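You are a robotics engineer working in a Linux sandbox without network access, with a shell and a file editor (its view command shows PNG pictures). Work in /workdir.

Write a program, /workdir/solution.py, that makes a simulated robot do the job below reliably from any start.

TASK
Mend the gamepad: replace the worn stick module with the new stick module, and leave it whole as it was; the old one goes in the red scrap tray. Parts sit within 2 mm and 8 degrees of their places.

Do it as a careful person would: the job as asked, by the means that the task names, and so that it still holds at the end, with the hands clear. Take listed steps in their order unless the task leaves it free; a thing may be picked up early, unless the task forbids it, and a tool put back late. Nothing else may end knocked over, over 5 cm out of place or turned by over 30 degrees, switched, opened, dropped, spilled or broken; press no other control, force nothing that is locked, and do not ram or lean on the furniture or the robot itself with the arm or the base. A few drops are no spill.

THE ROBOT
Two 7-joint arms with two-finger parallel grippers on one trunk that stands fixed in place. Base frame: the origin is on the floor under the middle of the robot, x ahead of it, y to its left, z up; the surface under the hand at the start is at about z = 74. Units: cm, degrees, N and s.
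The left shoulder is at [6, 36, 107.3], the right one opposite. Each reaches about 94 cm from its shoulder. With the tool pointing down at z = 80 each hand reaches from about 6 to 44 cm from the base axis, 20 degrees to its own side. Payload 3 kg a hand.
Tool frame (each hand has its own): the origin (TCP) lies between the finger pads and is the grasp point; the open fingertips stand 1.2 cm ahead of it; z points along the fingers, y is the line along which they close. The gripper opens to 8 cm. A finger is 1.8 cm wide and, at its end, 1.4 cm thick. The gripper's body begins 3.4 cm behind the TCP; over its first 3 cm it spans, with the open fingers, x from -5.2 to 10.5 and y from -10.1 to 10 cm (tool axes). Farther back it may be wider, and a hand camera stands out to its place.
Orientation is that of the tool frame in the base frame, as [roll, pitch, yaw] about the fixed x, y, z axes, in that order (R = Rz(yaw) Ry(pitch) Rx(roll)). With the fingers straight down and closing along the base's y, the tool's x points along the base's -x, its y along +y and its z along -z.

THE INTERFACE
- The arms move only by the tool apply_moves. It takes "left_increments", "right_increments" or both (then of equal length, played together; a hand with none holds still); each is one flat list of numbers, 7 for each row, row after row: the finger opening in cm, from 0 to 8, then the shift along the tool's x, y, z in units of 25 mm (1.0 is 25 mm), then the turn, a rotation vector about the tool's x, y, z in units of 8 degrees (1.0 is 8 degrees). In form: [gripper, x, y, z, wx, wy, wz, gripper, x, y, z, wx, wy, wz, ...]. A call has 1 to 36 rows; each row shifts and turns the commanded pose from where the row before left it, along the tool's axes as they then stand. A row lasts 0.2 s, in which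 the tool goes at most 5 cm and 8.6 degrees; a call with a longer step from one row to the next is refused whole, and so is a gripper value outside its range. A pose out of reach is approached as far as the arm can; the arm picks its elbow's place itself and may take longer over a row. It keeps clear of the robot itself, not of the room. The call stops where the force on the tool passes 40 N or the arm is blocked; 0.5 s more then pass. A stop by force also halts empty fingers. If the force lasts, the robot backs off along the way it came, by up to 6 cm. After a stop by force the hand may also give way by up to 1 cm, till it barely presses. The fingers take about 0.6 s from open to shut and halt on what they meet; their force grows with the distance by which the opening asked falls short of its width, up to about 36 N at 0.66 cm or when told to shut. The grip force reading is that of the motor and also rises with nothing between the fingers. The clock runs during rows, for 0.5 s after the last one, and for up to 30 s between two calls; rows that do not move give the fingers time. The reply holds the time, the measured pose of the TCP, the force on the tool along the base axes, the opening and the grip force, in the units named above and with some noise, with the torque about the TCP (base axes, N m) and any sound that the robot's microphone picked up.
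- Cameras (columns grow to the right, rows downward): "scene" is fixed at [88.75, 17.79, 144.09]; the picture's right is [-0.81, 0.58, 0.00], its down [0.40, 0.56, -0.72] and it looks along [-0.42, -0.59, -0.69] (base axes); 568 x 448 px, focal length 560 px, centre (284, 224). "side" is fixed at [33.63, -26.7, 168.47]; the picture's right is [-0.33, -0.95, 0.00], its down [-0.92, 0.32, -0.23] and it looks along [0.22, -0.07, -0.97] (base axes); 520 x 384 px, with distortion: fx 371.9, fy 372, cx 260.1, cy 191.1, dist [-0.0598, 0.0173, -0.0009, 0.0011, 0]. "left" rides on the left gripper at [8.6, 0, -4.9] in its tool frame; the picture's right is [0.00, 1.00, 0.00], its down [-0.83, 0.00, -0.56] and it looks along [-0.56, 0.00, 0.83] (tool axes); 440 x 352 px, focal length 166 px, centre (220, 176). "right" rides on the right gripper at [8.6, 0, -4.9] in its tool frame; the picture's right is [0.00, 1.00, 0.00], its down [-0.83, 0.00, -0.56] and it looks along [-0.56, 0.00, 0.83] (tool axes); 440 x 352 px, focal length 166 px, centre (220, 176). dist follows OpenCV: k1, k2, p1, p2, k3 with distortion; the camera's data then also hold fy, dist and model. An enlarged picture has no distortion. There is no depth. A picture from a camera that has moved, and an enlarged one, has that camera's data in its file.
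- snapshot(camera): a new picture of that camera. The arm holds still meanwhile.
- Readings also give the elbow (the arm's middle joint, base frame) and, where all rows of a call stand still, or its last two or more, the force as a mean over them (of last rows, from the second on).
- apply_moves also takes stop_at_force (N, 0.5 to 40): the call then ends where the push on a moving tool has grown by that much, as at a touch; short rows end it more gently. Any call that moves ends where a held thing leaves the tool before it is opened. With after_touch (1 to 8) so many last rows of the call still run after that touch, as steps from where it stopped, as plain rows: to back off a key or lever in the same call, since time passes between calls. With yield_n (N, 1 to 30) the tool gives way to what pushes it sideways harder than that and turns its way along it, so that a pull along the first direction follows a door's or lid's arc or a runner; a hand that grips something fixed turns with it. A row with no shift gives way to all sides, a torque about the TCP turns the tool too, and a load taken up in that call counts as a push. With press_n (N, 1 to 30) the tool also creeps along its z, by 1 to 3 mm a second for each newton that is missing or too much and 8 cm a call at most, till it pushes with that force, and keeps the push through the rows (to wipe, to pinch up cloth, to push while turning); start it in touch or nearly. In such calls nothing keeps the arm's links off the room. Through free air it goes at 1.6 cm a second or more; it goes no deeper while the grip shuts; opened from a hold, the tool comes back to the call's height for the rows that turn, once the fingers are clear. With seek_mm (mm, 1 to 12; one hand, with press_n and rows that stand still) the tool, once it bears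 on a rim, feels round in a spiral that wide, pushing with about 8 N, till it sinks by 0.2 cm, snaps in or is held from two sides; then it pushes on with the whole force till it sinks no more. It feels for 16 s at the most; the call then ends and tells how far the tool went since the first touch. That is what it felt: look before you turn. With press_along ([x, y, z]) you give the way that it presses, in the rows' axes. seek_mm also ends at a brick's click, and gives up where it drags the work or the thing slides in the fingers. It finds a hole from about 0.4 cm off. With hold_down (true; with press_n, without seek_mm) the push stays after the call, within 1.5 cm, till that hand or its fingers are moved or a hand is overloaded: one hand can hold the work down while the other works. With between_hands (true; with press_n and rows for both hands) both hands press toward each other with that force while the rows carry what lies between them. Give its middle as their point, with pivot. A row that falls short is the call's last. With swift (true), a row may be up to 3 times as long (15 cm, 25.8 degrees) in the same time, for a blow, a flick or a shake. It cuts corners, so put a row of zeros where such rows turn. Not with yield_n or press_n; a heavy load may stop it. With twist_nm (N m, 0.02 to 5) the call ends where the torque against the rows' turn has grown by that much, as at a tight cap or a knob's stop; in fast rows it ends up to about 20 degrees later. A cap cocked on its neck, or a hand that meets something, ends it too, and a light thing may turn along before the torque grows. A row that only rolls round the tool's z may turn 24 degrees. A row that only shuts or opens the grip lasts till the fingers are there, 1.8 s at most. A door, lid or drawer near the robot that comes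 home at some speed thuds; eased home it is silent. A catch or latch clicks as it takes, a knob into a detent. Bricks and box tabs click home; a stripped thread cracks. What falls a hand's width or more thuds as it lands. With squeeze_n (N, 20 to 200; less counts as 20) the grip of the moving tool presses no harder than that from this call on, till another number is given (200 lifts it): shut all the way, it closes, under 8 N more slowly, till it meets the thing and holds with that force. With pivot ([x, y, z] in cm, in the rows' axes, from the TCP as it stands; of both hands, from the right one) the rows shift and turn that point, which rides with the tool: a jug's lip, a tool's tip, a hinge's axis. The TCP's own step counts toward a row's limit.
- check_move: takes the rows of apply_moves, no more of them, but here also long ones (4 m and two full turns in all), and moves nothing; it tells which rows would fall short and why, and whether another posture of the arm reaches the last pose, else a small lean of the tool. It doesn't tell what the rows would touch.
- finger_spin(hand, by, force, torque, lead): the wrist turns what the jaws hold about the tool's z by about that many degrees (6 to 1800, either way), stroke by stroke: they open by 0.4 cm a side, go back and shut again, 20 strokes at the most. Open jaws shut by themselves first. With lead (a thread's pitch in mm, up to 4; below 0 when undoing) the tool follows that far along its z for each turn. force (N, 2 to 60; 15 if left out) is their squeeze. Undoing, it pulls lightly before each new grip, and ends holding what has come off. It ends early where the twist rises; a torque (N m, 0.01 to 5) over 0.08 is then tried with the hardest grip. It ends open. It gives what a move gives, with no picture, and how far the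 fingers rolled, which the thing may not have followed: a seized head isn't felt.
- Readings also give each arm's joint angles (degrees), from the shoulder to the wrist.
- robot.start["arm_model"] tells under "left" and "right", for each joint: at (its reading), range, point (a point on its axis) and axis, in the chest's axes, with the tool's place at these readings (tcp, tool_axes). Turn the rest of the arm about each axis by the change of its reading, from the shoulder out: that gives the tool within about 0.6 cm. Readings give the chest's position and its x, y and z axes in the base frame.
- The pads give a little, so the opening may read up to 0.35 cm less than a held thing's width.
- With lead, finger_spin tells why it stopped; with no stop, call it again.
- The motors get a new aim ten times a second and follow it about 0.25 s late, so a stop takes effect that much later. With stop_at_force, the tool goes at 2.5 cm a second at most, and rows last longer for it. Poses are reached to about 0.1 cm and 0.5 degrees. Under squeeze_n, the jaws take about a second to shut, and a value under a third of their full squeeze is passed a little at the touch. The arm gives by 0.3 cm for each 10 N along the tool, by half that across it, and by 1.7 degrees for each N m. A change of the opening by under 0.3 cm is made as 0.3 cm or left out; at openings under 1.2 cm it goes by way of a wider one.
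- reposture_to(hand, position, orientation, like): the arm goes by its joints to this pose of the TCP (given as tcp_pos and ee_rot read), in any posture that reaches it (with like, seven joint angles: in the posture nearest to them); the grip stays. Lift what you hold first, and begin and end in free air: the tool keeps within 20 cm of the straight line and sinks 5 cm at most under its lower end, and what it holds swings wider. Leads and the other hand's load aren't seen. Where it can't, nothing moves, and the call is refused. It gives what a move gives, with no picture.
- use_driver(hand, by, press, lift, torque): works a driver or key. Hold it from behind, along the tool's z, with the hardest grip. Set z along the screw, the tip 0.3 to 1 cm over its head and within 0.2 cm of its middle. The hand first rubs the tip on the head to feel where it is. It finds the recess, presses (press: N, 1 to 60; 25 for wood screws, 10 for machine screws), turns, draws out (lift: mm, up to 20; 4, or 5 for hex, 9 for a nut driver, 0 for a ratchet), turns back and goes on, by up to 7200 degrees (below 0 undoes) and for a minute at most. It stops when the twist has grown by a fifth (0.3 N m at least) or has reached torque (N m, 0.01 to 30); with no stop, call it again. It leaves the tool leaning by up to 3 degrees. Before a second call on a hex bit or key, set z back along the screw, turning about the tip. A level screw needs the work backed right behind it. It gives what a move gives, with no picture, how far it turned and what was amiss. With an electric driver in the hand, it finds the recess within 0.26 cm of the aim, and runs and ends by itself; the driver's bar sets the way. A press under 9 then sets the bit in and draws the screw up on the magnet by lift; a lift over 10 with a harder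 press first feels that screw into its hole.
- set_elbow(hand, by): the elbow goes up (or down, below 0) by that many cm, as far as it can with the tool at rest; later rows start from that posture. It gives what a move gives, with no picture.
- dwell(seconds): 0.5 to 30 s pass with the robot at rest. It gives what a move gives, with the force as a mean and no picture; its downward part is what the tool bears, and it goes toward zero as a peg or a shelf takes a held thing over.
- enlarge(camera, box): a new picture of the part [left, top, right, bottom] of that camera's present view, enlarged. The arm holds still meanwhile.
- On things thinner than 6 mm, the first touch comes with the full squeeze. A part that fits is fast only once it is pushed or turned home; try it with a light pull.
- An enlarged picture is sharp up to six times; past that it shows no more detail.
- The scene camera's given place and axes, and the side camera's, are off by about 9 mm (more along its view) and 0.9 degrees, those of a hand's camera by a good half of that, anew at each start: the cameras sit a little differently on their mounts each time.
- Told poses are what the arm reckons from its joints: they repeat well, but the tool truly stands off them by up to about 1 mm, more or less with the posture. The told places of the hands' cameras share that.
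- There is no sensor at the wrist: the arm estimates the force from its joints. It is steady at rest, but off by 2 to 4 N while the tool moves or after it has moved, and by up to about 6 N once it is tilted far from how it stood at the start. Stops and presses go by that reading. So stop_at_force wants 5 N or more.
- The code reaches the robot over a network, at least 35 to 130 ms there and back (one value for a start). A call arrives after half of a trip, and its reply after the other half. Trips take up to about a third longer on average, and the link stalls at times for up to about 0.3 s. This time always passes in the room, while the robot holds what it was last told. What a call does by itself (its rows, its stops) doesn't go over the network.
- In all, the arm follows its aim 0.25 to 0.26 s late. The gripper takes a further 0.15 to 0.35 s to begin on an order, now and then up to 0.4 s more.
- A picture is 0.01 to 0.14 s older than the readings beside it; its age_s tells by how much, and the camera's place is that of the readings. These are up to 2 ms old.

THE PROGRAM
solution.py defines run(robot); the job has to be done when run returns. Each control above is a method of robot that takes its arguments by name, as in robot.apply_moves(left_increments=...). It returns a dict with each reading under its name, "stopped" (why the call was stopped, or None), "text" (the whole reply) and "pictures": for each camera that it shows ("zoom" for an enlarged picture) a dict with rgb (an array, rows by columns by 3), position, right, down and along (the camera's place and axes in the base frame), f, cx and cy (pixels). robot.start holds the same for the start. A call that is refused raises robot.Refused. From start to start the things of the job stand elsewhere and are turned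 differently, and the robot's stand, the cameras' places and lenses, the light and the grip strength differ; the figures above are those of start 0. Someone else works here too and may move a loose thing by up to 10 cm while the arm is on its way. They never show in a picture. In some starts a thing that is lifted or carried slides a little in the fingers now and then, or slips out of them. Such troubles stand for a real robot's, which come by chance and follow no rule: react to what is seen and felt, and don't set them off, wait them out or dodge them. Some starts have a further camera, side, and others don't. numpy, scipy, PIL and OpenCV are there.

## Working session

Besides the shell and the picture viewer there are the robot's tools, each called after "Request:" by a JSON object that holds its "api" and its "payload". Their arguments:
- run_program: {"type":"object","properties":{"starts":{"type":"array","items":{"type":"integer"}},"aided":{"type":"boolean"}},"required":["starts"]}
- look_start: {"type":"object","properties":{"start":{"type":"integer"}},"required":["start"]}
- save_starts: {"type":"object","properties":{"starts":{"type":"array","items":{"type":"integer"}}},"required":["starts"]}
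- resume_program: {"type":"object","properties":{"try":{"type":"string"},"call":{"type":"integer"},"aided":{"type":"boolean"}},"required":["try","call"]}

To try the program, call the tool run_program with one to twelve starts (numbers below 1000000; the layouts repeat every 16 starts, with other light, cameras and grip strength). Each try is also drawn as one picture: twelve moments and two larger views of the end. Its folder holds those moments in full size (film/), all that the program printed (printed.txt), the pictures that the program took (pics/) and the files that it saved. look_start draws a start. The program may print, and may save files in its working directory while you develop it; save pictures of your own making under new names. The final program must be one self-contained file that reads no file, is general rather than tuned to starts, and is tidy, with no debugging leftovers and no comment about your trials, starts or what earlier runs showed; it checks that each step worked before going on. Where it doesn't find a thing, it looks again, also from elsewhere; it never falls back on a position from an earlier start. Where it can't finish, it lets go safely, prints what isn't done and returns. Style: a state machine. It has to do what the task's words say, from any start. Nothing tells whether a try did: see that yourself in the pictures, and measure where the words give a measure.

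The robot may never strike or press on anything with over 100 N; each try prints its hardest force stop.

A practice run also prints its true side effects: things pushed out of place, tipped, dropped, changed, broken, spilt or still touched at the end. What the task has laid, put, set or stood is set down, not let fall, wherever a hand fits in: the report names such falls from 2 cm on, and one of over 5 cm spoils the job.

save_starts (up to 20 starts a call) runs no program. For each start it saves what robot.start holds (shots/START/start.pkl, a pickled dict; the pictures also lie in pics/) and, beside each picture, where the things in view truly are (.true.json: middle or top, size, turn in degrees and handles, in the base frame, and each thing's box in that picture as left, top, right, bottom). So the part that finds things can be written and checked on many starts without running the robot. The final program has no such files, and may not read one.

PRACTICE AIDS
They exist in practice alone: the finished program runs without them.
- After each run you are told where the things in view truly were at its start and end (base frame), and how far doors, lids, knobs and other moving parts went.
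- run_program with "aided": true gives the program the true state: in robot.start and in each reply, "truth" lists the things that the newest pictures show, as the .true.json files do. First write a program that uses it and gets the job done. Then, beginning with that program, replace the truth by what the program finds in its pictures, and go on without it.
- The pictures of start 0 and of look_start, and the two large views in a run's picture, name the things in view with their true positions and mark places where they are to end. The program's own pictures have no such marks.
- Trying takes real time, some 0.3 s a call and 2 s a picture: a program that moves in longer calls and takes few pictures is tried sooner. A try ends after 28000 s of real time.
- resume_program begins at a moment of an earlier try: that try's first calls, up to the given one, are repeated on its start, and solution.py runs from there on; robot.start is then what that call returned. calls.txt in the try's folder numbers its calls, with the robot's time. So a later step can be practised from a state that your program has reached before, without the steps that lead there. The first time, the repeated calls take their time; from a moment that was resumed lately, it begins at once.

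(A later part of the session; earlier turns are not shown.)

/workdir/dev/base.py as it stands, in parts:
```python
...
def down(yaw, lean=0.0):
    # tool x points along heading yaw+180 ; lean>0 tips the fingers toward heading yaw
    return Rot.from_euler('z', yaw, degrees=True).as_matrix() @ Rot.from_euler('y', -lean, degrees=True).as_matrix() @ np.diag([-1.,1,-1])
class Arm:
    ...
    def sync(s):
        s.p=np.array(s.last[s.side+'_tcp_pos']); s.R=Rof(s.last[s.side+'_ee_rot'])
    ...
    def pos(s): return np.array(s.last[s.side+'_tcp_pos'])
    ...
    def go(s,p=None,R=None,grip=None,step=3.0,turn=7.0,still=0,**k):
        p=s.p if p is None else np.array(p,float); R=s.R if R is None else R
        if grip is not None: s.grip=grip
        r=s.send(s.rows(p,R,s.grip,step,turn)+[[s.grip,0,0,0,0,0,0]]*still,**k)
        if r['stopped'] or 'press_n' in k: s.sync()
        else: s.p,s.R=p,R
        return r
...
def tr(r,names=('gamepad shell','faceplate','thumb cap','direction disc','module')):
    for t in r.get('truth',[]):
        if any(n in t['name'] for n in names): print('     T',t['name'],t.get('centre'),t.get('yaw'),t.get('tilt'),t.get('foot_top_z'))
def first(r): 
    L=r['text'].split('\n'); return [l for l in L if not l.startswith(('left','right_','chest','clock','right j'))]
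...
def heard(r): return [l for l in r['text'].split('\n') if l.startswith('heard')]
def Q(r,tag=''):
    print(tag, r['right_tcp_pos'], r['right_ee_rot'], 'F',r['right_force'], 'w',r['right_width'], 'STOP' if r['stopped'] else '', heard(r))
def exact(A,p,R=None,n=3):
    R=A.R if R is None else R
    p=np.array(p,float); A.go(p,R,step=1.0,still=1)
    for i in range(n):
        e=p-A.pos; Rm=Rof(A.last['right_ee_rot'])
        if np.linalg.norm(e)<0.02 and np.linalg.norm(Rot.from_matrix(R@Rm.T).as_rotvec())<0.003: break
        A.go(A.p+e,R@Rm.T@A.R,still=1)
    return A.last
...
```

Request:
{"api": "resume_program", "payload": {"try": "007_start0", "call": 108, "aided": true}}

```text
start 0: the program ran to its end; ended at 204 s after 60 calls; force stops 0; side effects: gp module worn is still touched; picture: runs/009_start0/film.png
truly, at the start (base frame, cm): gamepad shell middle [48.5, -26.6, 75.9], turned -104.0 degrees; stick module middle [60.9, -18.2, 76.0], turned -112.0 degrees; faceplate middle [50.5, -27.1, 76.8], turned -104.0 degrees; thumb cap middle [50.0, -25.0, 78.1], turned -104.0 degrees; thumb cap middle [49.1, -28.7, 78.1], turned -104.0 degrees; direction disc middle [52.2, -22.6, 77.7], turned -104.0 degrees; red scrap tray top [65.8, -31.8, 74.4], turned 56.0 degrees; blue plug middle [52.4, -2.4, 74.6], turned -90.0 degrees; blue plug middle [52.4, 2.4, 74.6], turned -90.0 degrees; blue lead middle [41.2, 0.0, 74.3]; orange plug middle [52.4, 8.6, 74.5], turned -90.0 degrees; orange lead middle [41.2, 11.0, 74.3]; pink parts holder middle [60.9, -18.2, 74.5], turned -112.0 degrees; orange plug middle [52.4, 13.4, 74.5], turned -90.0 degrees; green plug middle [52.7, 19.6, 74.6], turned -90.0 degrees; green lead middle [41.2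, 22.0, 74.3]
truly, at the end (base frame, cm): gamepad shell middle [48.5, -26.4, 76.4], turned -105.0 degrees; stick module middle [60.9, -18.2, 76.0], turned -112.0 degrees; stick module middle [49.0, -28.5, 77.3], turned -105.0 degrees; faceplate middle [54.1, -44.1, 74.6], turned -105.0 degrees; direction disc middle [40.0, -48.0, 74.4], turned -104.0 degrees; worn stick module middle [50.0, -24.9, 77.3], turned -105.0 degrees; red scrap tray top [65.8, -31.8, 74.4], turned 56.0 degrees; pink parts holder middle [60.9, -18.2, 74.5], turned -112.0 degrees; red scrap tray middle [65.8, -31.8, 75.0], turned -124.0 degrees; blue plug middle [52.4, 2.4, 74.6], turned -90.0 degrees; blue plug middle [52.4, -2.4, 74.6], turned -90.0 degrees; orange plug middle [52.4, 8.6, 74.5], turned -90.0 degrees; orange plug middle [52.4, 13.4, 74.5], turned -90.0 degrees; blue lead middle [41.2, 0.0, 74.3]; orange lead middle [41.2, 11.0, 74.3]; green lead middle [41.2, 22.0, 74.3]
     T worn stick module [50.1, -24.7, 77.2] -105.0 0 [75.8, 78.6]
--- offset 0 0.1
above [50.08, -24.5, 78.59] [179.9, -0.7, -105.2] F [-0.4, 0.2, -3.5] w 1.89  []
touch [50.08, -24.5, 77.48] [179.9, -0.7, -105.2] F [-0.1, -0.5, -1.9] w 1.89 STOP []
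press [50.1, -24.49, 77.46] [-180.0, -0.7, -105.3] F [-6.3, -2.2, 15.9] w 1.89  []
     T gamepad shell [48.5, -26.2, 75.9] -105.0 0 [74.0, 77.8]
     T worn stick module [50.0, -24.7, 76.8] -105.0 0 [75.4, 78.2]
lift [50.1, -24.48, 77.88] [179.9, -0.7, -105.2] F [0.5, 0.4, -3.5] w 1.89  []
     T gamepad shell [48.5, -26.2, 76.3] -105.0 0 [74.4, 78.3]
     T worn stick module [50.0, -24.7, 77.2] -105.0 0 [75.8, 78.6]
--- offset 0.15 0
above [50.02, -24.63, 78.56] [179.7, -0.9, -105.3] F [0.8, 1.9, -1.8] w 1.89  []
touch [50.08, -24.64, 77.5] [179.8, -0.8, -105.3] F [-0.5, -0.8, -0.4] w 1.89 STOP []
press [50.07, -24.65, 77.47] [179.9, -0.8, -105.3] F [-6.9, -2.2, 18.3] w 1.89  []
     T gamepad shell [48.4, -26.4, 75.9] -105.0 0 [74.0, 77.8]
     T worn stick module [50.0, -24.8, 76.8] -105.0 0 [75.4, 78.2]
lift [50.02, -24.67, 77.84] [179.7, -0.9, -105.3] F [-0.7, -0.1, -3.6] w 1.89  []
     T gamepad shell [48.4, -26.4, 76.3] -105.0 0 [74.4, 78.2]
     T worn stick module [50.0, -24.8, 77.2] -105.0 0 [75.8, 78.6]
--- offset 0 -0.15
above [50.09, -24.77, 78.58] [179.7, -0.7, -105.3] F [1.2, 0.5, -2.8] w 1.89  []
touch [50.11, -24.72, 77.46] [179.7, -0.7, -105.2] F [-0.1, 1.1, -3.2] w 1.89 STOP []
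press [50.13, -24.71, 77.43] [179.9, -0.7, -105.3] F [-5.1, 0.7, 16.7] w 1.89  []
     T gamepad shell [48.5, -26.4, 75.9] -105.0 0 [74.0, 77.8]
     T worn stick module [50.1, -24.9, 76.8] -105.0 0 [75.4, 78.2]
lift [50.1, -24.81, 77.86] [179.7, -0.7, -105.3] F [-1.5, 0.3, -4.8] w 1.89  []
     T gamepad shell [48.5, -26.5, 76.3] -105.0 0 [74.4, 78.2]
     T worn stick module [50.0, -25.0, 77.2] -105.0 0 [75.8, 78.6]
--- offset -0.2 0
above [50.12, -24.67, 78.62] [179.7, -0.5, -105.3] F [-1.4, 2.3, -2.4] w 1.89  []
touch [50.14, -24.62, 77.43] [179.9, -0.6, -105.2] F [-1.6, 0.9, -0.5] w 1.89 STOP []
press [50.15, -24.62, 77.43] [-180.0, -0.6, -105.2] F [-5.6, 1.5, 16.2] w 1.89  []
     T gamepad shell [48.5, -26.3, 75.9] -105.0 0 [74.0, 77.8]
     T worn stick module [50.1, -24.8, 76.8] -105.0 0 [75.4, 78.2]
lift [50.09, -24.7, 77.97] [179.8, -0.5, -105.3] F [-1.4, 1.0, -2.0] w 1.89  []
     T gamepad shell [48.5, -26.4, 76.4] -105.0 0 [74.5, 78.4]
     T worn stick module [50.0, -24.9, 77.3] -105.0 0 [75.9, 78.7]
```

```bash
cd /workdir; cat runs/009_start0/printed.txt | grep -v shell; for i in 0 1 2 3 4 5 6 7 8 9 10 11 12 13 14 15; do python3 -c "
import json
print($i,[ (c,{k:v for k,v in json.load(open(f'shots/$i/pics/000_{c}.json')).items() if k in('f','cx','cy','dist')}) for c in ('right','scene')])"; done
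```

```text
--- offset 0 0
above [50.2, -24.42, 78.6] [179.8, -0.7, -105.2] F [-1.4, 0.5, 0.8] w 1.89  []
touch [50.24, -24.43, 77.6] [179.8, -0.7, -105.2] F [-0.7, 0.6, 2.8] w 1.89 STOP []
press [50.25, -24.42, 77.58] [179.9, -0.7, -105.3] F [-4.2, 1.2, 18.1] w 1.89  []
     T worn stick module [50.2, -24.6, 76.9] -105.0 0 [75.5, 78.3]
lift [50.2, -24.46, 77.95] [179.8, -0.7, -105.3] F [-1.1, 0.5, -0.9] w 1.89  []
     T worn stick module [50.1, -24.6, 77.3] -105.0 0 [75.9, 78.7]
--- offset 0.05 0
above [50.16, -24.53, 78.54] [179.8, -0.7, -105.2] F [-0.9, -0.6, -0.1] w 1.89  []
touch [50.18, -24.48, 78.1] [179.9, -0.7, -105.2] F [-2.7, -0.8, 1.5] w 1.89 STOP []
press [50.2, -24.49, 77.45] [179.9, -0.7, -105.2] F [-5.7, -0.2, 13.7] w 1.89  ['heard: snap']
     T worn stick module [50.1, -24.7, 76.8] -105.0 0 [75.4, 78.2]
lift [50.2, -24.56, 78.14] [179.8, -0.6, -105.3] F [-1.4, 0.7, -3.1] w 1.89  []
     T worn stick module [50.1, -24.7, 77.5] -105.0 0 [76.1, 78.9]
--- offset -0.1 0
above [50.21, -24.48, 78.66] [179.9, -0.5, -105.2] F [-0.6, 0.7, -3.5] w 1.89  []
touch [50.25, -24.45, 77.45] [179.8, -0.5, -105.3] F [-1.1, 1.2, -1.7] w 1.89 STOP []
press [50.26, -24.45, 77.44] [179.9, -0.6, -105.2] F [-4.8, 1.8, 14.7] w 1.89  []
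     T worn stick module [50.2, -24.6, 76.8] -105.0 0 [75.4, 78.2]
lift [50.19, -24.51, 77.86] [179.8, -0.5, -105.3] F [-0.3, 0.9, -4.3] w 1.89  []
     T worn stick module [50.1, -24.7, 77.2] -105.0 0 [75.8, 78.6]
--- offset 0 0.1
above [50.08, -24.5, 78.59] [179.9, -0.7, -105.2] F [-0.4, 0.2, -3.5] w 1.89  []
touch [50.08, -24.5, 77.48] [179.9, -0.7, -105.2] F [-0.1, -0.5, -1.9] w 1.89 STOP []
press [50.1, -24.49, 77.46] [-180.0, -0.7, -105.3] F [-6.3, -2.2, 15.9] w 1.89  []
     T worn stick module [50.0, -24.7, 76.8] -105.0 0 [75.4, 78.2]
lift [50.1, -24.48, 77.88] [179.9, -0.7, -105.2] F [0.5, 0.4, -3.5] w 1.89  []
     T worn stick module [50.0, -24.7, 77.2] -105.0 0 [75.8, 78.6]
--- offset 0.15 0
above [50.02, -24.63, 78.56] [179.7, -0.9, -105.3] F [0.8, 1.9, -1.8] w 1.89  []
touch [50.08, -24.64, 77.5] [179.8, -0.8, -105.3] F [-0.5, -0.8, -0.4] w 1.89 STOP []
press [50.07, -24.65, 77.47] [179.9, -0.8, -105.3] F [-6.9, -2.2, 18.3] w 1.89  []
     T worn stick module [50.0, -24.8, 76.8] -105.0 0 [75.4, 78.2]
lift [50.02, -24.67, 77.84] [179.7, -0.9, -105.3] F [-0.7, -0.1, -3.6] w 1.89  []
     T worn stick module [50.0, -24.8, 77.2] -105.0 0 [75.8, 78.6]
--- offset 0 -0.15
above [50.09, -24.77, 78.58] [179.7, -0.7, -105.3] F [1.2, 0.5, -2.8] w 1.89  []
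touch [50.11, -24.72, 77.46] [179.7, -0.7, -105.2] F [-0.1, 1.1, -3.2] w 1.89 STOP []
press [50.13, -24.71, 77.43] [179.9, -0.7, -105.3] F [-5.1, 0.7, 16.7] w 1.89  []
     T worn stick module [50.1, -24.9, 76.8] -105.0 0 [75.4, 78.2]
lift [50.1, -24.81, 77.86] [179.7, -0.7, -105.3] F [-1.5, 0.3, -4.8] w 1.89  []
     T worn stick module [50.0, -25.0, 77.2] -105.0 0 [75.8, 78.6]
--- offset -0.2 0
above [50.12, -24.67, 78.62] [179.7, -0.5, -105.3] F [-1.4, 2.3, -2.4] w 1.89  []
touch [50.14, -24.62, 77.43] [179.9, -0.6, -105.2] F [-1.6, 0.9, -0.5] w 1.89 STOP []
press [50.15, -24.62, 77.43] [-180.0, -0.6, -105.2] F [-5.6, 1.5, 16.2] w 1.89  []
     T worn stick module [50.1, -24.8, 76.8] -105.0 0 [75.4, 78.2]
lift [50.09, -24.7, 77.97] [179.8, -0.5, -105.3] F [-1.4, 1.0, -2.0] w 1.89  []
     T worn stick module [50.0, -24.9, 77.3] -105.0 0 [75.9, 78.7]
0 [('right', {'f': 166.3, 'cx': 220.0, 'cy': 176.0}), ('scene', {'f': 560.0, 'cx': 284.0, 'cy': 224.0})]
1 [('right', {'f': 166.3, 'cx': 220.0, 'cy': 176.0}), ('scene', {'f': 529.4, 'cx': 284.0, 'cy': 224.0})]
2 [('right', {'f': 166.3, 'cx': 220.0, 'cy': 176.0}), ('scene', {'f': 615.4, 'cx': 284.0, 'cy': 224.0})]
3 [('right', {'f': 166.3, 'cx': 220.0, 'cy': 176.0}), ('scene', {'f': 615.4, 'cx': 284.0, 'cy': 224.0})]
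4 [('right', {'f': 166.3, 'cx': 220.0, 'cy': 176.0}), ('scene', {'f': 559.9, 'cx': 284.0, 'cy': 224.0})]
5 [('right', {'f': 166.3, 'cx': 220.0, 'cy': 176.0}), ('scene', {'f': 615.4, 'cx': 284.0, 'cy': 224.0})]
6 [('right', {'f': 166.3, 'cx': 220.0, 'cy': 176.0}), ('scene', {'f': 615.4, 'cx': 284.0, 'cy': 224.0})]
7 [('right', {'f': 166.3, 'cx': 220.0, 'cy': 176.0}), ('scene', {'f': 561.0, 'cx': 284.0, 'cy': 224.0})]
8 [('right', {'f': 166.3, 'cx': 220.0, 'cy': 176.0}), ('scene', {'f': 615.4, 'cx': 284.0, 'cy': 224.0})]
9 [('right', {'f': 166.3, 'cx': 220.0, 'cy': 176.0}), ('scene', {'f': 582.3, 'cx': 284.0, 'cy': 224.0})]
10 [('right', {'f': 166.3, 'cx': 220.0, 'cy': 176.0}), ('scene', {'f': 615.4, 'cx': 284.0, 'cy': 224.0})]
11 [('right', {'f': 166.3, 'cx': 220.0, 'cy': 176.0}), ('scene', {'f': 519.0, 'cx': 284.0, 'cy': 224.0})]
12 [('right', {'f': 166.3, 'cx': 220.0, 'cy': 176.0}), ('scene', {'f': 615.4, 'cx': 284.0, 'cy': 224.0})]
13 [('right', {'f': 166.3, 'cx': 220.0, 'cy': 176.0}), ('scene', {'f': 476.1, 'cx': 284.0, 'cy': 224.0})]
14 [('right', {'f': 166.3, 'cx': 220.0, 'cy': 176.0}), ('scene', {'f': 615.4, 'cx': 284.0, 'cy': 224.0})]
15 [('right', {'f': 166.3, 'cx': 220.0, 'cy': 176.0}), ('scene', {'f': 615.4, 'cx': 284.0, 'cy': 224.0})]
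```

```bash
cd /workdir; cat >> dev/base.py <<'E'
def ramp(robot,A,ztouch,name):
    Z=np.array([0,0,1.])
    Q(A.go(A.p+Z*(ztouch-A.pos[2]),step=0.15,still=2),'start')
    for i in range(26):
        r=A.go(A.p-Z*0.07,still=3); print(round(A.p[2],2),r['right_tcp_pos'][2],r.get('right_mean force'),heard(r),r['stopped'])
        if heard(r) or r['right_force'][2]>34: break
    tr(robot.snapshot(camera='side'),('shell',name))
E
cat dev/base.py > solution.py; cat >> solution.py <<'E'
def run(robot):
    A=Arm(robot,'right'); A.grip=0
    ramp(robot,A,77.9,'worn')
E
```

```text
(no output)
```

Request:
{"api": "resume_program", "payload": {"try": "007_start0", "call": 108, "aided": true}}

```text
start 0: the program ran to its end; ended at 157 s after 17 calls; force stops 0; side effects: gp module worn is still touched; picture: runs/010_start0/film.png
truly, at the start (base frame, cm): gamepad shell middle [48.5, -26.6, 75.9], turned -104.0 degrees; stick module middle [60.9, -18.2, 76.0], turned -112.0 degrees; faceplate middle [50.5, -27.1, 76.8], turned -104.0 degrees; thumb cap middle [50.0, -25.0, 78.1], turned -104.0 degrees; thumb cap middle [49.1, -28.7, 78.1], turned -104.0 degrees; direction disc middle [52.2, -22.6, 77.7], turned -104.0 degrees; red scrap tray top [65.8, -31.8, 74.4], turned 56.0 degrees; blue plug middle [52.4, -2.4, 74.6], turned -90.0 degrees; blue plug middle [52.4, 2.4, 74.6], turned -90.0 degrees; blue lead middle [41.2, 0.0, 74.3]; orange plug middle [52.4, 8.6, 74.5], turned -90.0 degrees; orange lead middle [41.2, 11.0, 74.3]; pink parts holder middle [60.9, -18.2, 74.5], turned -112.0 degrees; orange plug middle [52.4, 13.4, 74.5], turned -90.0 degrees; green plug middle [52.7, 19.6, 74.6], turned -90.0 degrees; green lead middle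 [41.2, 22.0, 74.3]
truly, at the end (base frame, cm): gamepad shell middle [48.6, -26.2, 75.9], turned -105.0 degrees; stick module middle [60.9, -18.2, 76.0], turned -112.0 degrees; stick module middle [49.1, -28.3, 76.8], turned -105.0 degrees; faceplate middle [54.1, -44.1, 74.6], turned -105.0 degrees; thumb cap middle [40.9, -44.0, 74.9], turned -104.0 degrees; direction disc middle [40.0, -48.0, 74.4], turned -104.0 degrees; worn stick module middle [50.1, -24.6, 76.8], turned -105.0 degrees; red scrap tray top [65.8, -31.8, 74.4], turned 56.0 degrees; pink parts holder middle [60.9, -18.2, 74.5], turned -112.0 degrees; red scrap tray middle [65.8, -31.8, 75.0], turned -124.0 degrees; blue plug middle [52.4, 2.4, 74.6], turned -90.0 degrees; blue plug middle [52.4, -2.4, 74.6], turned -90.0 degrees; orange plug middle [52.4, 8.6, 74.5], turned -90.0 degrees; orange plug middle [52.4, 13.4, 74.5], turned -90.0 degrees; blue lead middle [41.2, 0.0, 74.3]; orange lead middle [41.2, 11.0, 74.3]
start [50.16, -24.46, 77.94] [179.8, -0.7, -105.2] F [-1.0, 1.0, 1.5] w 1.89  []
77.83 77.85 [-1.5, 0.7, 1.53] [] None
77.76 77.75 [-0.99, 0.79, 1.71] [] None
77.69 77.75 [-1.0, 0.81, 1.72] [] None
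77.62 77.66 [-1.02, 1.1, 1.09] [] None
77.55 77.63 [-1.43, 1.1, 2.43] [] None
77.48 77.63 [-1.43, 1.02, 3.32] [] None
77.41 77.62 [-2.12, 0.84, 5.85] [] None
77.34 77.62 [-1.83, 0.94, 5.73] [] None
77.27 77.62 [-3.22, 0.64, 8.62] [] None
77.2 77.62 [-2.62, 2.16, 10.69] [] None
77.13 77.61 [-2.64, 2.14, 10.66] [] None
77.06 77.61 [-3.37, 1.98, 13.22] [] None
76.99 77.59 [-4.25, 1.81, 15.95] [] None
76.92 77.59 [-4.22, 1.81, 15.88] [] None
76.85 77.49 [-4.78, 1.28, 16.32] ['heard: snap'] None
     T gamepad shell [48.6, -26.2, 75.9] -105.0 0 [74.0, 77.8]
     T worn stick module [50.1, -24.6, 76.8] -105.0 0 [75.4, 78.2]
```

```bash
cd /workdir; cat runs/010_start0/printed.txt; cat dev/base.py > solution.py; cat >> solution.py <<'E'
def run(robot):
    A=Arm(robot,'right'); A.grip=0
    ramp(robot,A,78.3,'plate')
E
```

```text
start [50.16, -24.46, 77.94] [179.8, -0.7, -105.2] F [-1.0, 1.0, 1.5] w 1.89  []
77.83 77.85 [-1.5, 0.7, 1.53] [] None
77.76 77.75 [-0.99, 0.79, 1.71] [] None
77.69 77.75 [-1.0, 0.81, 1.72] [] None
77.62 77.66 [-1.02, 1.1, 1.09] [] None
77.55 77.63 [-1.43, 1.1, 2.43] [] None
77.48 77.63 [-1.43, 1.02, 3.32] [] None
77.41 77.62 [-2.12, 0.84, 5.85] [] None
77.34 77.62 [-1.83, 0.94, 5.73] [] None
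77.27 77.62 [-3.22, 0.64, 8.62] [] None
77.2 77.62 [-2.62, 2.16, 10.69] [] None
77.13 77.61 [-2.64, 2.14, 10.66] [] None
77.06 77.61 [-3.37, 1.98, 13.22] [] None
76.99 77.59 [-4.25, 1.81, 15.95] [] None
76.92 77.59 [-4.22, 1.81, 15.88] [] None
76.85 77.49 [-4.78, 1.28, 16.32] ['heard: snap'] None
     T gamepad shell [48.6, -26.2, 75.9] -105.0 0 [74.0, 77.8]
     T worn stick module [50.1, -24.6, 76.8] -105.0 0 [75.4, 78.2]
```

Request:
{"api": "resume_program", "payload": {"try": "005_start0", "call": 70, "aided": true}}

```text
start 0: the program ran to its end; ended at 120 s after 22 calls; force stops 0; side effects: gp shell is still touched; gp plate is still touched; picture: runs/011_start0/film.png
truly, at the start (base frame, cm): gamepad shell middle [48.5, -26.6, 75.9], turned -104.0 degrees; stick module middle [60.9, -18.2, 76.0], turned -112.0 degrees; faceplate middle [50.5, -27.1, 76.8], turned -104.0 degrees; thumb cap middle [50.0, -25.0, 78.1], turned -104.0 degrees; thumb cap middle [49.1, -28.7, 78.1], turned -104.0 degrees; direction disc middle [52.2, -22.6, 77.7], turned -104.0 degrees; red scrap tray top [65.8, -31.8, 74.4], turned 56.0 degrees; blue plug middle [52.4, -2.4, 74.6], turned -90.0 degrees; blue plug middle [52.4, 2.4, 74.6], turned -90.0 degrees; blue lead middle [41.2, 0.0, 74.3]; orange plug middle [52.4, 8.6, 74.5], turned -90.0 degrees; orange lead middle [41.2, 11.0, 74.3]; pink parts holder middle [60.9, -18.2, 74.5], turned -112.0 degrees; orange plug middle [52.4, 13.4, 74.5], turned -90.0 degrees; green plug middle [52.7, 19.6, 74.6], turned -90.0 degrees; green lead middle [41.2, 22.0, 74.3]
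truly, at the end (base frame, cm): gamepad shell middle [48.6, -26.1, 75.9], turned -105.0 degrees; stick module middle [60.9, -18.2, 76.0], turned -112.0 degrees; stick module middle [49.2, -28.2, 76.8], turned -105.0 degrees; faceplate middle [50.6, -26.6, 76.8], turned -105.0 degrees; direction disc middle [40.0, -48.0, 74.4], turned -104.0 degrees; worn stick module middle [50.2, -24.6, 76.8], turned -105.0 degrees; red scrap tray top [65.8, -31.8, 74.4], turned 56.0 degrees; pink parts holder middle [60.9, -18.2, 74.5], turned -112.0 degrees; red scrap tray middle [65.8, -31.8, 75.0], turned -124.0 degrees; blue plug middle [52.4, -2.4, 74.6], turned -90.0 degrees; blue lead middle [41.2, 0.0, 74.3]; blue plug middle [52.4, 2.4, 74.6], turned -90.0 degrees; orange plug middle [52.4, 8.6, 74.5], turned -90.0 degrees; orange lead middle [41.2, 11.0, 74.3]; orange plug middle [52.4, 13.4, 74.5], turned -90.0 degrees; gamepad leaflet middle [84.6, -31.9, 87.3], turned -94.0 degrees
start [50.54, -26.51, 78.26] [-179.9, 0.3, -105.1] F [3.3, -1.7, 2.0] w 5.36  []
78.23 78.18 [2.31, -0.41, 2.24] [] None
78.16 78.14 [3.08, -1.22, 3.27] [] None
78.09 78.14 [3.15, -1.24, 3.24] [] None
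78.02 78.01 [2.94, -1.25, 3.79] [] None
77.95 78.0 [2.97, -1.24, 3.72] [] None
77.88 77.86 [3.4, -1.42, 2.63] [] None
77.81 77.82 [3.35, -1.26, 2.71] [] None
77.74 77.8 [3.36, -1.03, 2.66] [] None
77.67 77.78 [2.46, -1.09, 5.47] [] None
77.6 77.78 [2.49, -1.07, 5.41] [] None
77.53 77.77 [1.52, -1.25, 8.54] [] None
77.46 77.77 [0.71, -1.44, 11.22] [] None
77.39 77.77 [0.78, -1.41, 11.15] [] None
77.32 77.77 [-0.2, -1.82, 13.84] [] None
77.25 77.76 [-1.05, -2.09, 16.57] [] None
77.18 77.76 [-1.0, -2.05, 16.51] [] None
77.11 77.76 [-1.99, -2.23, 19.22] [] None
77.04 77.76 [-2.84, -2.32, 21.87] [] None
76.97 77.75 [-2.76, -2.28, 21.78] [] None
76.9 77.68 [-3.22, -3.47, 22.06] ['heard: snap'] None
     T gamepad shell [48.6, -26.1, 75.9] -105.0 0 [74.0, 77.8]
     T faceplate [50.6, -26.6, 76.8] -105.0 0 [76.2, 77.5]
```

```bash
cd /workdir; cat runs/011_start0/printed.txt; cat dev/base.py > solution.py; cat >> solution.py <<'E'
def run(robot):
    A=Arm(robot,'right'); A.grip=0
    ramp(robot,A,79.5,'cap')
E
```

```text
start [50.54, -26.51, 78.26] [-179.9, 0.3, -105.1] F [3.3, -1.7, 2.0] w 5.36  []
78.23 78.18 [2.31, -0.41, 2.24] [] None
78.16 78.14 [3.08, -1.22, 3.27] [] None
78.09 78.14 [3.15, -1.24, 3.24] [] None
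78.02 78.01 [2.94, -1.25, 3.79] [] None
77.95 78.0 [2.97, -1.24, 3.72] [] None
77.88 77.86 [3.4, -1.42, 2.63] [] None
77.81 77.82 [3.35, -1.26, 2.71] [] None
77.74 77.8 [3.36, -1.03, 2.66] [] None
77.67 77.78 [2.46, -1.09, 5.47] [] None
77.6 77.78 [2.49, -1.07, 5.41] [] None
77.53 77.77 [1.52, -1.25, 8.54] [] None
77.46 77.77 [0.71, -1.44, 11.22] [] None
77.39 77.77 [0.78, -1.41, 11.15] [] None
77.32 77.77 [-0.2, -1.82, 13.84] [] None
77.25 77.76 [-1.05, -2.09, 16.57] [] None
77.18 77.76 [-1.0, -2.05, 16.51] [] None
77.11 77.76 [-1.99, -2.23, 19.22] [] None
77.04 77.76 [-2.84, -2.32, 21.87] [] None
76.97 77.75 [-2.76, -2.28, 21.78] [] None
76.9 77.68 [-3.22, -3.47, 22.06] ['heard: snap'] None
     T gamepad shell [48.6, -26.1, 75.9] -105.0 0 [74.0, 77.8]
     T faceplate [50.6, -26.6, 76.8] -105.0 0 [76.2, 77.5]
```

Request:
{"api": "resume_program", "payload": {"try": "003_start0", "call": 17, "aided": true}}

```text
start 0: the program ran to its end; ended at 35 s after 14 calls; force stops 0; side effects: gp thumb right is still touched; picture: runs/012_start0/film.png
truly, at the start (base frame, cm): gamepad shell middle [48.5, -26.6, 75.9], turned -104.0 degrees; stick module middle [60.9, -18.2, 76.0], turned -112.0 degrees; faceplate middle [50.5, -27.1, 76.8], turned -104.0 degrees; thumb cap middle [50.0, -25.0, 78.1], turned -104.0 degrees; thumb cap middle [49.1, -28.7, 78.1], turned -104.0 degrees; direction disc middle [52.2, -22.6, 77.7], turned -104.0 degrees; red scrap tray top [65.8, -31.8, 74.4], turned 56.0 degrees; blue plug middle [52.4, -2.4, 74.6], turned -90.0 degrees; blue plug middle [52.4, 2.4, 74.6], turned -90.0 degrees; blue lead middle [41.2, 0.0, 74.3]; orange plug middle [52.4, 8.6, 74.5], turned -90.0 degrees; orange lead middle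 [41.2, 11.0, 74.3]; pink parts holder middle [60.9, -18.2, 74.5], turned -112.0 degrees; orange plug middle [52.4, 13.4, 74.5], turned -90.0 degrees; green plug middle [52.7, 19.6, 74.6], turned -90.0 degrees; green lead middle [41.2, 22.0, 74.3]
truly, at the end (base frame, cm): gamepad shell middle [48.5, -26.6, 75.9], turned -104.0 degrees; stick module middle [60.9, -18.2, 76.0], turned -112.0 degrees; stick module middle [49.1, -28.7, 76.8], turned -104.0 degrees; faceplate middle [50.4, -27.1, 76.8], turned -104.0 degrees; thumb cap middle [50.0, -25.1, 78.1], turned -104.0 degrees; thumb cap middle [49.1, -28.7, 78.1], turned -104.0 degrees; direction disc middle [52.1, -22.6, 77.7], turned -104.0 degrees; red scrap tray top [65.8, -31.8, 74.4], turned 56.0 degrees; pink parts holder middle [60.9, -18.2, 74.5], turned -112.0 degrees; red scrap tray middle [65.8, -31.8, 75.0], turned -124.0 degrees; blue plug middle [52.4, -2.4, 74.6], turned -90.0 degrees; blue plug middle [52.4, 2.4, 74.6], turned -90.0 degrees; blue lead middle [41.2, 0.0, 74.3]; orange plug middle [52.4, 8.6, 74.5], turned -90.0 degrees; orange lead middle [41.2, 11.0, 74.3]; orange plug middle [52.4, 13.4, 74.5], turned -90.0 degrees
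start [49.12, -28.75, 79.61] [-179.9, -0.2, -104.1] F [1.0, 0.0, 2.1] w 1.77  []
79.43 79.49 [0.58, 0.0, 1.33] [] None
79.36 79.49 [0.52, 0.0, 1.24] [] None
79.29 79.39 [0.0, 0.06, 1.34] [] None
79.22 79.31 [0.14, 0.26, 0.96] [] None
79.15 79.21 [-0.1, 0.49, 1.02] [] None
79.08 79.21 [-0.12, 0.5, 1.03] [] None
79.01 79.14 [-0.22, -0.44, 1.97] [] None
78.94 79.13 [-0.64, -0.57, 3.61] [] None
78.87 79.12 [-1.51, -0.76, 6.2] [] None
78.8 79.12 [-1.48, -0.76, 6.17] [] None
78.73 79.12 [-2.29, -0.96, 8.76] [] None
78.66 79.02 [-3.09, -1.07, 9.97] ['heard: snap'] None
     T gamepad shell [48.5, -26.6, 75.9] -104.0 0 [74.0, 77.8]
     T thumb cap [50.0, -25.1, 78.1] -104.0 0 [77.2, 78.9]
     T thumb cap [49.1, -28.7, 78.1] -104.0 0 [77.2, 78.9]
```

```bash
cd /workdir; cat >> dev/base.py <<'E'
def tol2(robot,A,zdet,zup,offs,name):
    Z=np.array([0,0,1.])
    c=A.pos.copy(); c[2]=0; R0=A.R.copy()
    for dx,dy in offs:
        q=c+R0@[dx,dy,0]
        A.sync()
        r=exact(A,q+Z*zup,R0); a=R0.T@(A.pos-c)
        r=A.go(A.p+Z*(zdet-0.2-zup),step=0.1,still=2,stop_at_force=7); b=R0.T@(A.pos-c)
        low=r['right_tcp_pos'][2]
        print('want',dx,dy,'above',a[:2].round(2),'end',b[:2].round(2),'z-det',round(low-zdet,2),r['right_force'],heard(r),'STOP' if r['stopped'] else '')
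        if low<zdet+0.1: c=A.pos.copy(); c[2]=0
        r=A.go(A.p+Z*(zup-low+0.2),step=0.2)
    tr(robot.snapshot(camera='side'),('shell',name))
OFFS=[(0,0),(0.06,0),(-0.06,0),(0,0.06),(0,-0.06),(0.1,0),(-0.1,0),(0,0.1),(0,-0.1),(0.15,0),(-0.15,0),(0,0.15),(0,-0.15),(0.22,0),(0,0.22),(0,0)]
E
cat dev/base.py > solution.py; cat >> solution.py <<'E'
def run(robot):
    A=Arm(robot,'right'); A.grip=0
    tol2(robot,A,77.62,78.6,OFFS,'worn')
    A.go(A.p+[0,0,2],still=2)
    for ax in (0,1):
      for i in range(14):
        d=np.zeros(3); d[ax]=0.025
        r=A.go(A.p+d); print(A.p.round(3),r['right_tcp_pos'],r['right_ee_rot'],r['right_joint angles'])
E
```

```text
(no output)
```

Request:
{"api": "resume_program", "payload": {"try": "007_start0", "call": 108, "aided": true}}

```text
start 0: the program ran to its end; ended at 278 s after 126 calls; force stops 0; side effects: gp module worn is still touched; picture: runs/013_start0/film.png
truly, at the start (base frame, cm): gamepad shell middle [48.5, -26.6, 75.9], turned -104.0 degrees; stick module middle [60.9, -18.2, 76.0], turned -112.0 degrees; faceplate middle [50.5, -27.1, 76.8], turned -104.0 degrees; thumb cap middle [50.0, -25.0, 78.1], turned -104.0 degrees; thumb cap middle [49.1, -28.7, 78.1], turned -104.0 degrees; direction disc middle [52.2, -22.6, 77.7], turned -104.0 degrees; red scrap tray top [65.8, -31.8, 74.4], turned 56.0 degrees; blue plug middle [52.4, -2.4, 74.6], turned -90.0 degrees; blue plug middle [52.4, 2.4, 74.6], turned -90.0 degrees; blue lead middle [41.2, 0.0, 74.3]; orange plug middle [52.4, 8.6, 74.5], turned -90.0 degrees; orange lead middle [41.2, 11.0, 74.3]; pink parts holder middle [60.9, -18.2, 74.5], turned -112.0 degrees; orange plug middle [52.4, 13.4, 74.5], turned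 -90.0 degrees; green plug middle [52.7, 19.6, 74.6], turned -90.0 degrees; green lead middle [41.2, 22.0, 74.3]
truly, at the end (base frame, cm): gamepad shell middle [48.5, -26.1, 75.9], turned -105.0 degrees; stick module middle [60.9, -18.2, 76.0], turned -112.0 degrees; stick module middle [49.1, -28.2, 76.8], turned -105.0 degrees; faceplate middle [54.1, -44.1, 74.6], turned -105.0 degrees; direction disc middle [40.0, -48.0, 74.4], turned -104.0 degrees; worn stick module middle [50.2, -24.2, 80.0], turned -105.0 degrees; red scrap tray top [65.8, -31.8, 74.4], turned 56.0 degrees; pink parts holder middle [60.9, -18.2, 74.5], turned -112.0 degrees; red scrap tray middle [65.8, -31.8, 75.0], turned -124.0 degrees; blue plug middle [52.4, 2.4, 74.6], turned -90.0 degrees; blue plug middle [52.4, -2.4, 74.6], turned -90.0 degrees; orange plug middle [52.4, 8.6, 74.5], turned -90.0 degrees; orange plug middle [52.4, 13.4, 74.5], turned -90.0 degrees; blue lead middle [41.2, 0.0, 74.3]; orange lead middle [41.2, 11.0, 74.3]; green plug middle [52.7, 19.6, 74.6], turned -90.0 degrees
.9, -0.8, -104.9] [-3.6, 17.6, 15.8, 144.3, -16.4, 19.7, -48.0]
[ 50.37 -24.38  80.65] [50.28, -24.32, 80.61] [-179.9, -0.8, -104.9] [-3.6, 17.7, 15.8, 144.1, -16.4, 19.8, -48.1]
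[ 50.395 -24.38   80.65 ] [50.29, -24.32, 80.62] [-179.9, -0.8, -104.9] [-3.6, 17.7, 15.8, 144.1, -16.4, 19.8, -48.1]
[ 50.42 -24.38  80.65] [50.29, -24.32, 80.62] [-179.9, -0.8, -104.9] [-3.6, 17.7, 15.8, 144.1, -16.4, 19.8, -48.1]
[ 50.445 -24.38   80.65 ] [50.29, -24.32, 80.62] [-179.9, -0.8, -104.9] [-3.6, 17.7, 15.8, 144.1, -16.4, 19.8, -48.1]
[ 50.47 -24.38  80.65] [50.38, -24.3, 80.62] [-179.9, -0.8, -104.9] [-3.5, 17.8, 15.8, 144.0, -16.4, 19.8, -48.1]
[ 50.495 -24.38   80.65 ] [50.39, -24.3, 80.63] [-179.9, -0.8, -104.9] [-3.5, 17.8, 15.8, 144.0, -16.4, 19.9, -48.1]
[ 50.52 -24.38  80.65] [50.39, -24.3, 80.63] [-179.9, -0.8, -104.9] [-3.5, 17.8, 15.8, 144.0, -16.4, 19.9, -48.1]
[ 50.52  -24.355  80.65 ] [50.39, -24.3, 80.63] [-179.9, -0.8, -104.9] [-3.5, 17.8, 15.8, 144.0, -16.4, 19.9, -48.1]
[ 50.52 -24.33  80.65] [50.4, -24.25, 80.63] [-179.9, -0.8, -104.9] [-3.5, 17.9, 15.8, 143.9, -16.4, 19.9, -48.0]
[ 50.52  -24.305  80.65 ] [50.41, -24.27, 80.64] [-179.9, -0.8, -104.9] [-3.5, 17.8, 15.8, 143.9, -16.4, 19.9, -48.0]
[ 50.52 -24.28  80.65] [50.41, -24.27, 80.64] [-179.9, -0.8, -104.9] [-3.5, 17.8, 15.8, 143.9, -16.4, 19.9, -48.0]
[ 50.52  -24.255  80.65 ] [50.41, -24.27, 80.64] [-179.9, -0.8, -104.9] [-3.5, 17.9, 15.8, 143.9, -16.4, 19.9, -48.0]
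[ 50.52 -24.23  80.65] [50.4, -24.21, 80.64] [-179.9, -0.8, -104.9] [-3.4, 17.9, 15.8, 143.9, -16.4, 19.9, -48.0]
[ 50.52  -24.205  80.65 ] [50.4, -24.21, 80.64] [-179.9, -0.8, -104.9] [-3.4, 17.9, 15.8, 143.9, -16.4, 19.9, -48.0]
[ 50.52 -24.18  80.65] [50.38, -24.05, 80.64] [-179.9, -0.8, -104.9] [-3.3, 17.9, 15.9, 143.8, -16.4, 19.9, -47.8]
[ 50.52  -24.155  80.65 ] [50.42, -24.15, 80.63] [-179.9, -0.8, -104.9] [-3.4, 17.9, 15.8, 143.9, -16.4, 19.9, -47.9]
[ 50.52 -24.13  80.65] [50.42, -24.15, 80.64] [-179.9, -0.8, -104.9] [-3.4, 17.9, 15.8, 143.9, -16.4, 19.9, -47.9]
[ 50.52  -24.105  80.65 ] [50.41, -24.07, 80.62] [-179.9, -0.8, -104.9] [-3.3, 17.9, 15.8, 143.8, -16.5, 19.9, -47.8]
[ 50.52 -24.08  80.65] [50.4, -24.06, 80.62] [-179.9, -0.8, -104.9] [-3.3, 17.9, 15.8, 143.8, -16.5, 19.9, -47.8]
[ 50.52  -24.055  80.65 ] [50.41, -24.06, 80.62] [-179.9, -0.8, -104.9] [-3.3, 17.9, 15.8, 143.8, -16.5, 19.9, -47.8]
[ 50.52 -24.03  80.65] [50.3, -24.01, 80.62] [-179.9, -0.8, -104.9] [-3.2, 17.8, 15.8, 144.0, -16.5, 19.8, -47.6]
```

```bash
cd /workdir; head -18 runs/013_start0/printed.txt; cat dev/base.py > solution.py; cat >> solution.py <<'E'
def run(robot):
    A=Arm(robot,'right'); A.grip=0
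    tol2(robot,A,79.13,80.4,OFFS,'cap')
E
```

```text
want 0 0 above [0.97 0.29] end [0.96 0.25] z-det -0.02 [-3.7, 0.7, 6.7] [] 
want 0.06 0 above [1.   0.31] end [0.98 0.34] z-det 0.48 [-0.6, 0.0, 0.9] [] STOP
want -0.06 0 above [0.88 0.21] end [0.94 0.28] z-det 0.51 [-1.5, 1.0, -0.3] [] STOP
want 0 0.06 above [0.88 0.35] end [0.9  0.36] z-det 0.53 [-1.2, 0.2, 0.0] [] STOP
want 0 -0.06 above [0.92 0.21] end [0.92 0.22] z-det 0.57 [0.5, 1.8, -0.2] [] STOP
want 0.1 0 above [1.11 0.29] end [1.03 0.29] z-det 0.53 [-0.1, 1.2, 1.5] [] STOP
want -0.1 0 above [0.86 0.28] end [0.89 0.31] z-det 0.57 [1.2, 1.6, 1.4] [] STOP
want 0 0.1 above [0.92 0.42] end [0.89 0.39] z-det 0.54 [-0.4, 0.5, -0.1] [] STOP
want 0 -0.1 above [0.94 0.16] end [0.95 0.16] z-det 0.62 [-1.2, 1.1, 0.7] [] STOP
want 0.15 0 above [1.09 0.27] end [1.1  0.33] z-det 0.58 [-1.1, 0.0, 1.5] [] STOP
want -0.15 0 above [0.79 0.28] end [0.75 0.23] z-det 0.65 [-1.7, 0.1, 1.5] [] STOP
want 0 0.15 above [0.97 0.31] end [0.91 0.37] z-det -0.02 [-0.1, 0.3, 0.4] [] STOP
want 0 -0.15 above [0.98 0.11] end [0.98 0.12] z-det 0.6 [-0.6, 1.1, -0.7] [] STOP
want 0.22 0 above [1.33 0.23] end [1.26 0.23] z-det 0.63 [-1.3, -0.1, 0.2] [] STOP
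want 0 0.22 above [0.92 0.4 ] end [0.94 0.39] z-det 0.59 [0.4, 0.6, 1.6] [] STOP
want 0 0 above [0.93 0.34] end [0.95 0.23] z-det -0.03 [-1.4, -0.7, 3.0] [] 
     T gamepad shell [48.5, -26.1, 75.9] -105.0 0 [74.0, 77.8]
     T worn stick module [50.1, -24.6, 78.0] -105.0 0 [76.6, 79.4]
```

Request:
{"api": "resume_program", "payload": {"try": "003_start0", "call": 17, "aided": true}}

```text
start 0: the program ran to its end; ended at 158 s after 94 calls; force stops 0; side effects: gp thumb right is still touched; picture: runs/014_start0/film.png
truly, at the start (base frame, cm): gamepad shell middle [48.5, -26.6, 75.9], turned -104.0 degrees; stick module middle [60.9, -18.2, 76.0], turned -112.0 degrees; faceplate middle [50.5, -27.1, 76.8], turned -104.0 degrees; thumb cap middle [50.0, -25.0, 78.1], turned -104.0 degrees; thumb cap middle [49.1, -28.7, 78.1], turned -104.0 degrees; direction disc middle [52.2, -22.6, 77.7], turned -104.0 degrees; red scrap tray top [65.8, -31.8, 74.4], turned 56.0 degrees; blue plug middle [52.4, -2.4, 74.6], turned -90.0 degrees; blue plug middle [52.4, 2.4, 74.6], turned -90.0 degrees; blue lead middle [41.2, 0.0, 74.3]; orange plug middle [52.4, 8.6, 74.5], turned -90.0 degrees; orange lead middle [41.2, 11.0, 74.3]; pink parts holder middle [60.9, -18.2, 74.5], turned -112.0 degrees; orange plug middle [52.4, 13.4, 74.5], turned -90.0 degrees; green plug middle [52.7, 19.6, 74.6], turned -90.0 degrees; green lead middle [41.2, 22.0, 74.3]
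truly, at the end (base frame, cm): gamepad shell middle [48.5, -26.8, 75.9], turned -104.0 degrees; stick module middle [60.9, -18.2, 76.0], turned -112.0 degrees; stick module middle [49.1, -28.9, 76.8], turned -103.0 degrees; faceplate middle [50.4, -27.2, 76.8], turned -104.0 degrees; thumb cap middle [50.0, -25.2, 78.1], turned -104.0 degrees; thumb cap middle [49.1, -28.9, 79.5], turned -103.0 degrees; direction disc middle [52.1, -22.7, 77.7], turned -104.0 degrees; red scrap tray top [65.8, -31.8, 74.4], turned 56.0 degrees; pink parts holder middle [60.9, -18.2, 74.5], turned -112.0 degrees; red scrap tray middle [65.8, -31.8, 75.0], turned -124.0 degrees; blue plug middle [52.4, -2.4, 74.6], turned -90.0 degrees; blue plug middle [52.4, 2.4, 74.6], turned -90.0 degrees; blue lead middle [41.2, 0.0, 74.3]; orange plug middle [52.4, 8.6, 74.5], turned -90.0 degrees; orange lead middle [41.2, 11.0, 74.3]; orange plug middle [52.4, 13.4, 74.5], turned -90.0 degrees
want 0 0 above [ 0.28 -0.16] end [ 0.26 -0.13] z-det 0.01 [-1.8, 0.7, 1.0] [] STOP
want 0.06 0 above [ 0.29 -0.14] end [ 0.31 -0.18] z-det 0.01 [-0.5, 0.1, 2.8] [] STOP
want -0.06 0 above [ 0.24 -0.07] end [ 0.22 -0.15] z-det 0.01 [-0.5, 1.7, 1.7] [] STOP
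want 0 0.06 above [ 0.29 -0.09] end [ 0.29 -0.12] z-det 0.0 [-0.1, 1.0, 3.2] [] STOP
want 0 -0.06 above [ 0.26 -0.19] end [ 0.3  -0.16] z-det 0.01 [-1.3, 0.3, 1.0] [] STOP
want 0.1 0 above [ 0.4  -0.15] end [ 0.32 -0.14] z-det 0.0 [-0.1, 3.3, 4.2] [] 
want -0.1 0 above [ 0.16 -0.19] end [ 0.23 -0.17] z-det 0.67 [-0.1, 2.5, 0.8] [] STOP
want 0 0.1 above [ 0.28 -0.05] end [ 0.27 -0.07] z-det 0.0 [-0.5, 0.2, 1.2] [] STOP
want 0 -0.1 above [ 0.26 -0.21] end [ 0.23 -0.19] z-det 0.01 [1.5, 2.0, 2.8] [] STOP
want 0.15 0 above [ 0.45 -0.14] end [ 0.42 -0.19] z-det 0.0 [-0.5, 0.9, 4.5] [] 
want -0.15 0 above [ 0.18 -0.17] end [ 0.19 -0.12] z-det 0.71 [-0.2, -0.4, 0.9] [] STOP
want 0 0.15 above [0.25 0.03] end [ 0.25 -0.07] z-det 0.02 [1.4, 1.2, 1.2] [] STOP
want 0 -0.15 above [ 0.36 -0.28] end [ 0.29 -0.25] z-det 0.68 [-1.0, 0.3, -0.6] [] STOP
want 0.22 0 above [ 0.5  -0.17] end [ 0.39 -0.2 ] z-det 0.73 [0.8, 1.5, 1.0] [] STOP
want 0 0.22 above [0.27 0.09] end [0.24 0.11] z-det 0.86 [-3.3, 0.7, 1.0] [] STOP
want 0 0 above [ 0.36 -0.1 ] end [ 0.28 -0.19] z-det -0.02 [-2.9, 0.7, 4.7] [] 
     T gamepad shell [48.5, -26.8, 75.9] -104.0 0 [74.0, 77.8]
     T thumb cap [50.0, -25.2, 78.1] -104.0 0 [77.2, 78.9]
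     T thumb cap [49.1, -28.9, 79.5] -103.0 0 [78.6, 80.3]
```

```bash
cd /workdir; cat >> dev/base.py <<'E'
def tol3(robot,A,zdet,zup,offs,name,f=8,mm=3):
    Z=np.array([0,0,1.])
    c=A.pos.copy(); c[2]=0; R0=A.R.copy(); Y=down(np.degrees(np.arctan2(-R0[1,0],-R0[0,0])))
    for dx,dy in offs:
        q=c+Y@[dx,dy,0]
        A.sync()
        r=exact(A,q+Z*zup,R0); a=Y.T@(A.pos-c)
        r=A.go(A.p+Z*(zdet-0.2-zup),step=0.1,still=2,stop_at_force=7); b=Y.T@(A.pos-c)
        low=r['right_tcp_pos'][2]
        print('want',dx,dy,'above',a[:2].round(2),'end',b[:2].round(2),'z-det',round(low-zdet,2),r['right_force'],heard(r),'STOP' if r['stopped'] else '')
        if low>zdet+0.1:
            r=A.go(still=6,press_n=f); b=Y.T@(A.pos-c); low=r['right_tcp_pos'][2]
            print('     press',b[:2].round(2),'z-det',round(low-zdet,2),r['right_force'],heard(r))
        if low>zdet+0.1:
            t=r['clock']
            r=A.go(still=3,press_n=f,seek_mm=mm); b=Y.T@(A.pos-c); low=r['right_tcp_pos'][2]
            print('     seek',round(r['clock']-t,1),b[:2].round(2),'z-det',round(low-zdet,2),r['right_force'],first(r))
            tr(robot.snapshot(camera='side'),('shell',))
        if low<zdet+0.1: c=A.pos.copy(); c[2]=0
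        if low<zdet-0.07: print('snapped'); return
        r=A.go(A.p+Z*(zup-low+0.4),step=0.2)
E
cat dev/base.py > solution.py; cat >> solution.py <<'E'
def run(robot):
    A=Arm(robot,'right'); A.grip=0
    tol3(robot,A,77.62,78.6,[(0,0),(0.07,0),(0,-0.07),(-0.1,0.1),(0.15,0),(0,-0.2),(-0.25,0),(0.2,0.2)],'worn')
E
```

```text
(no output)
```

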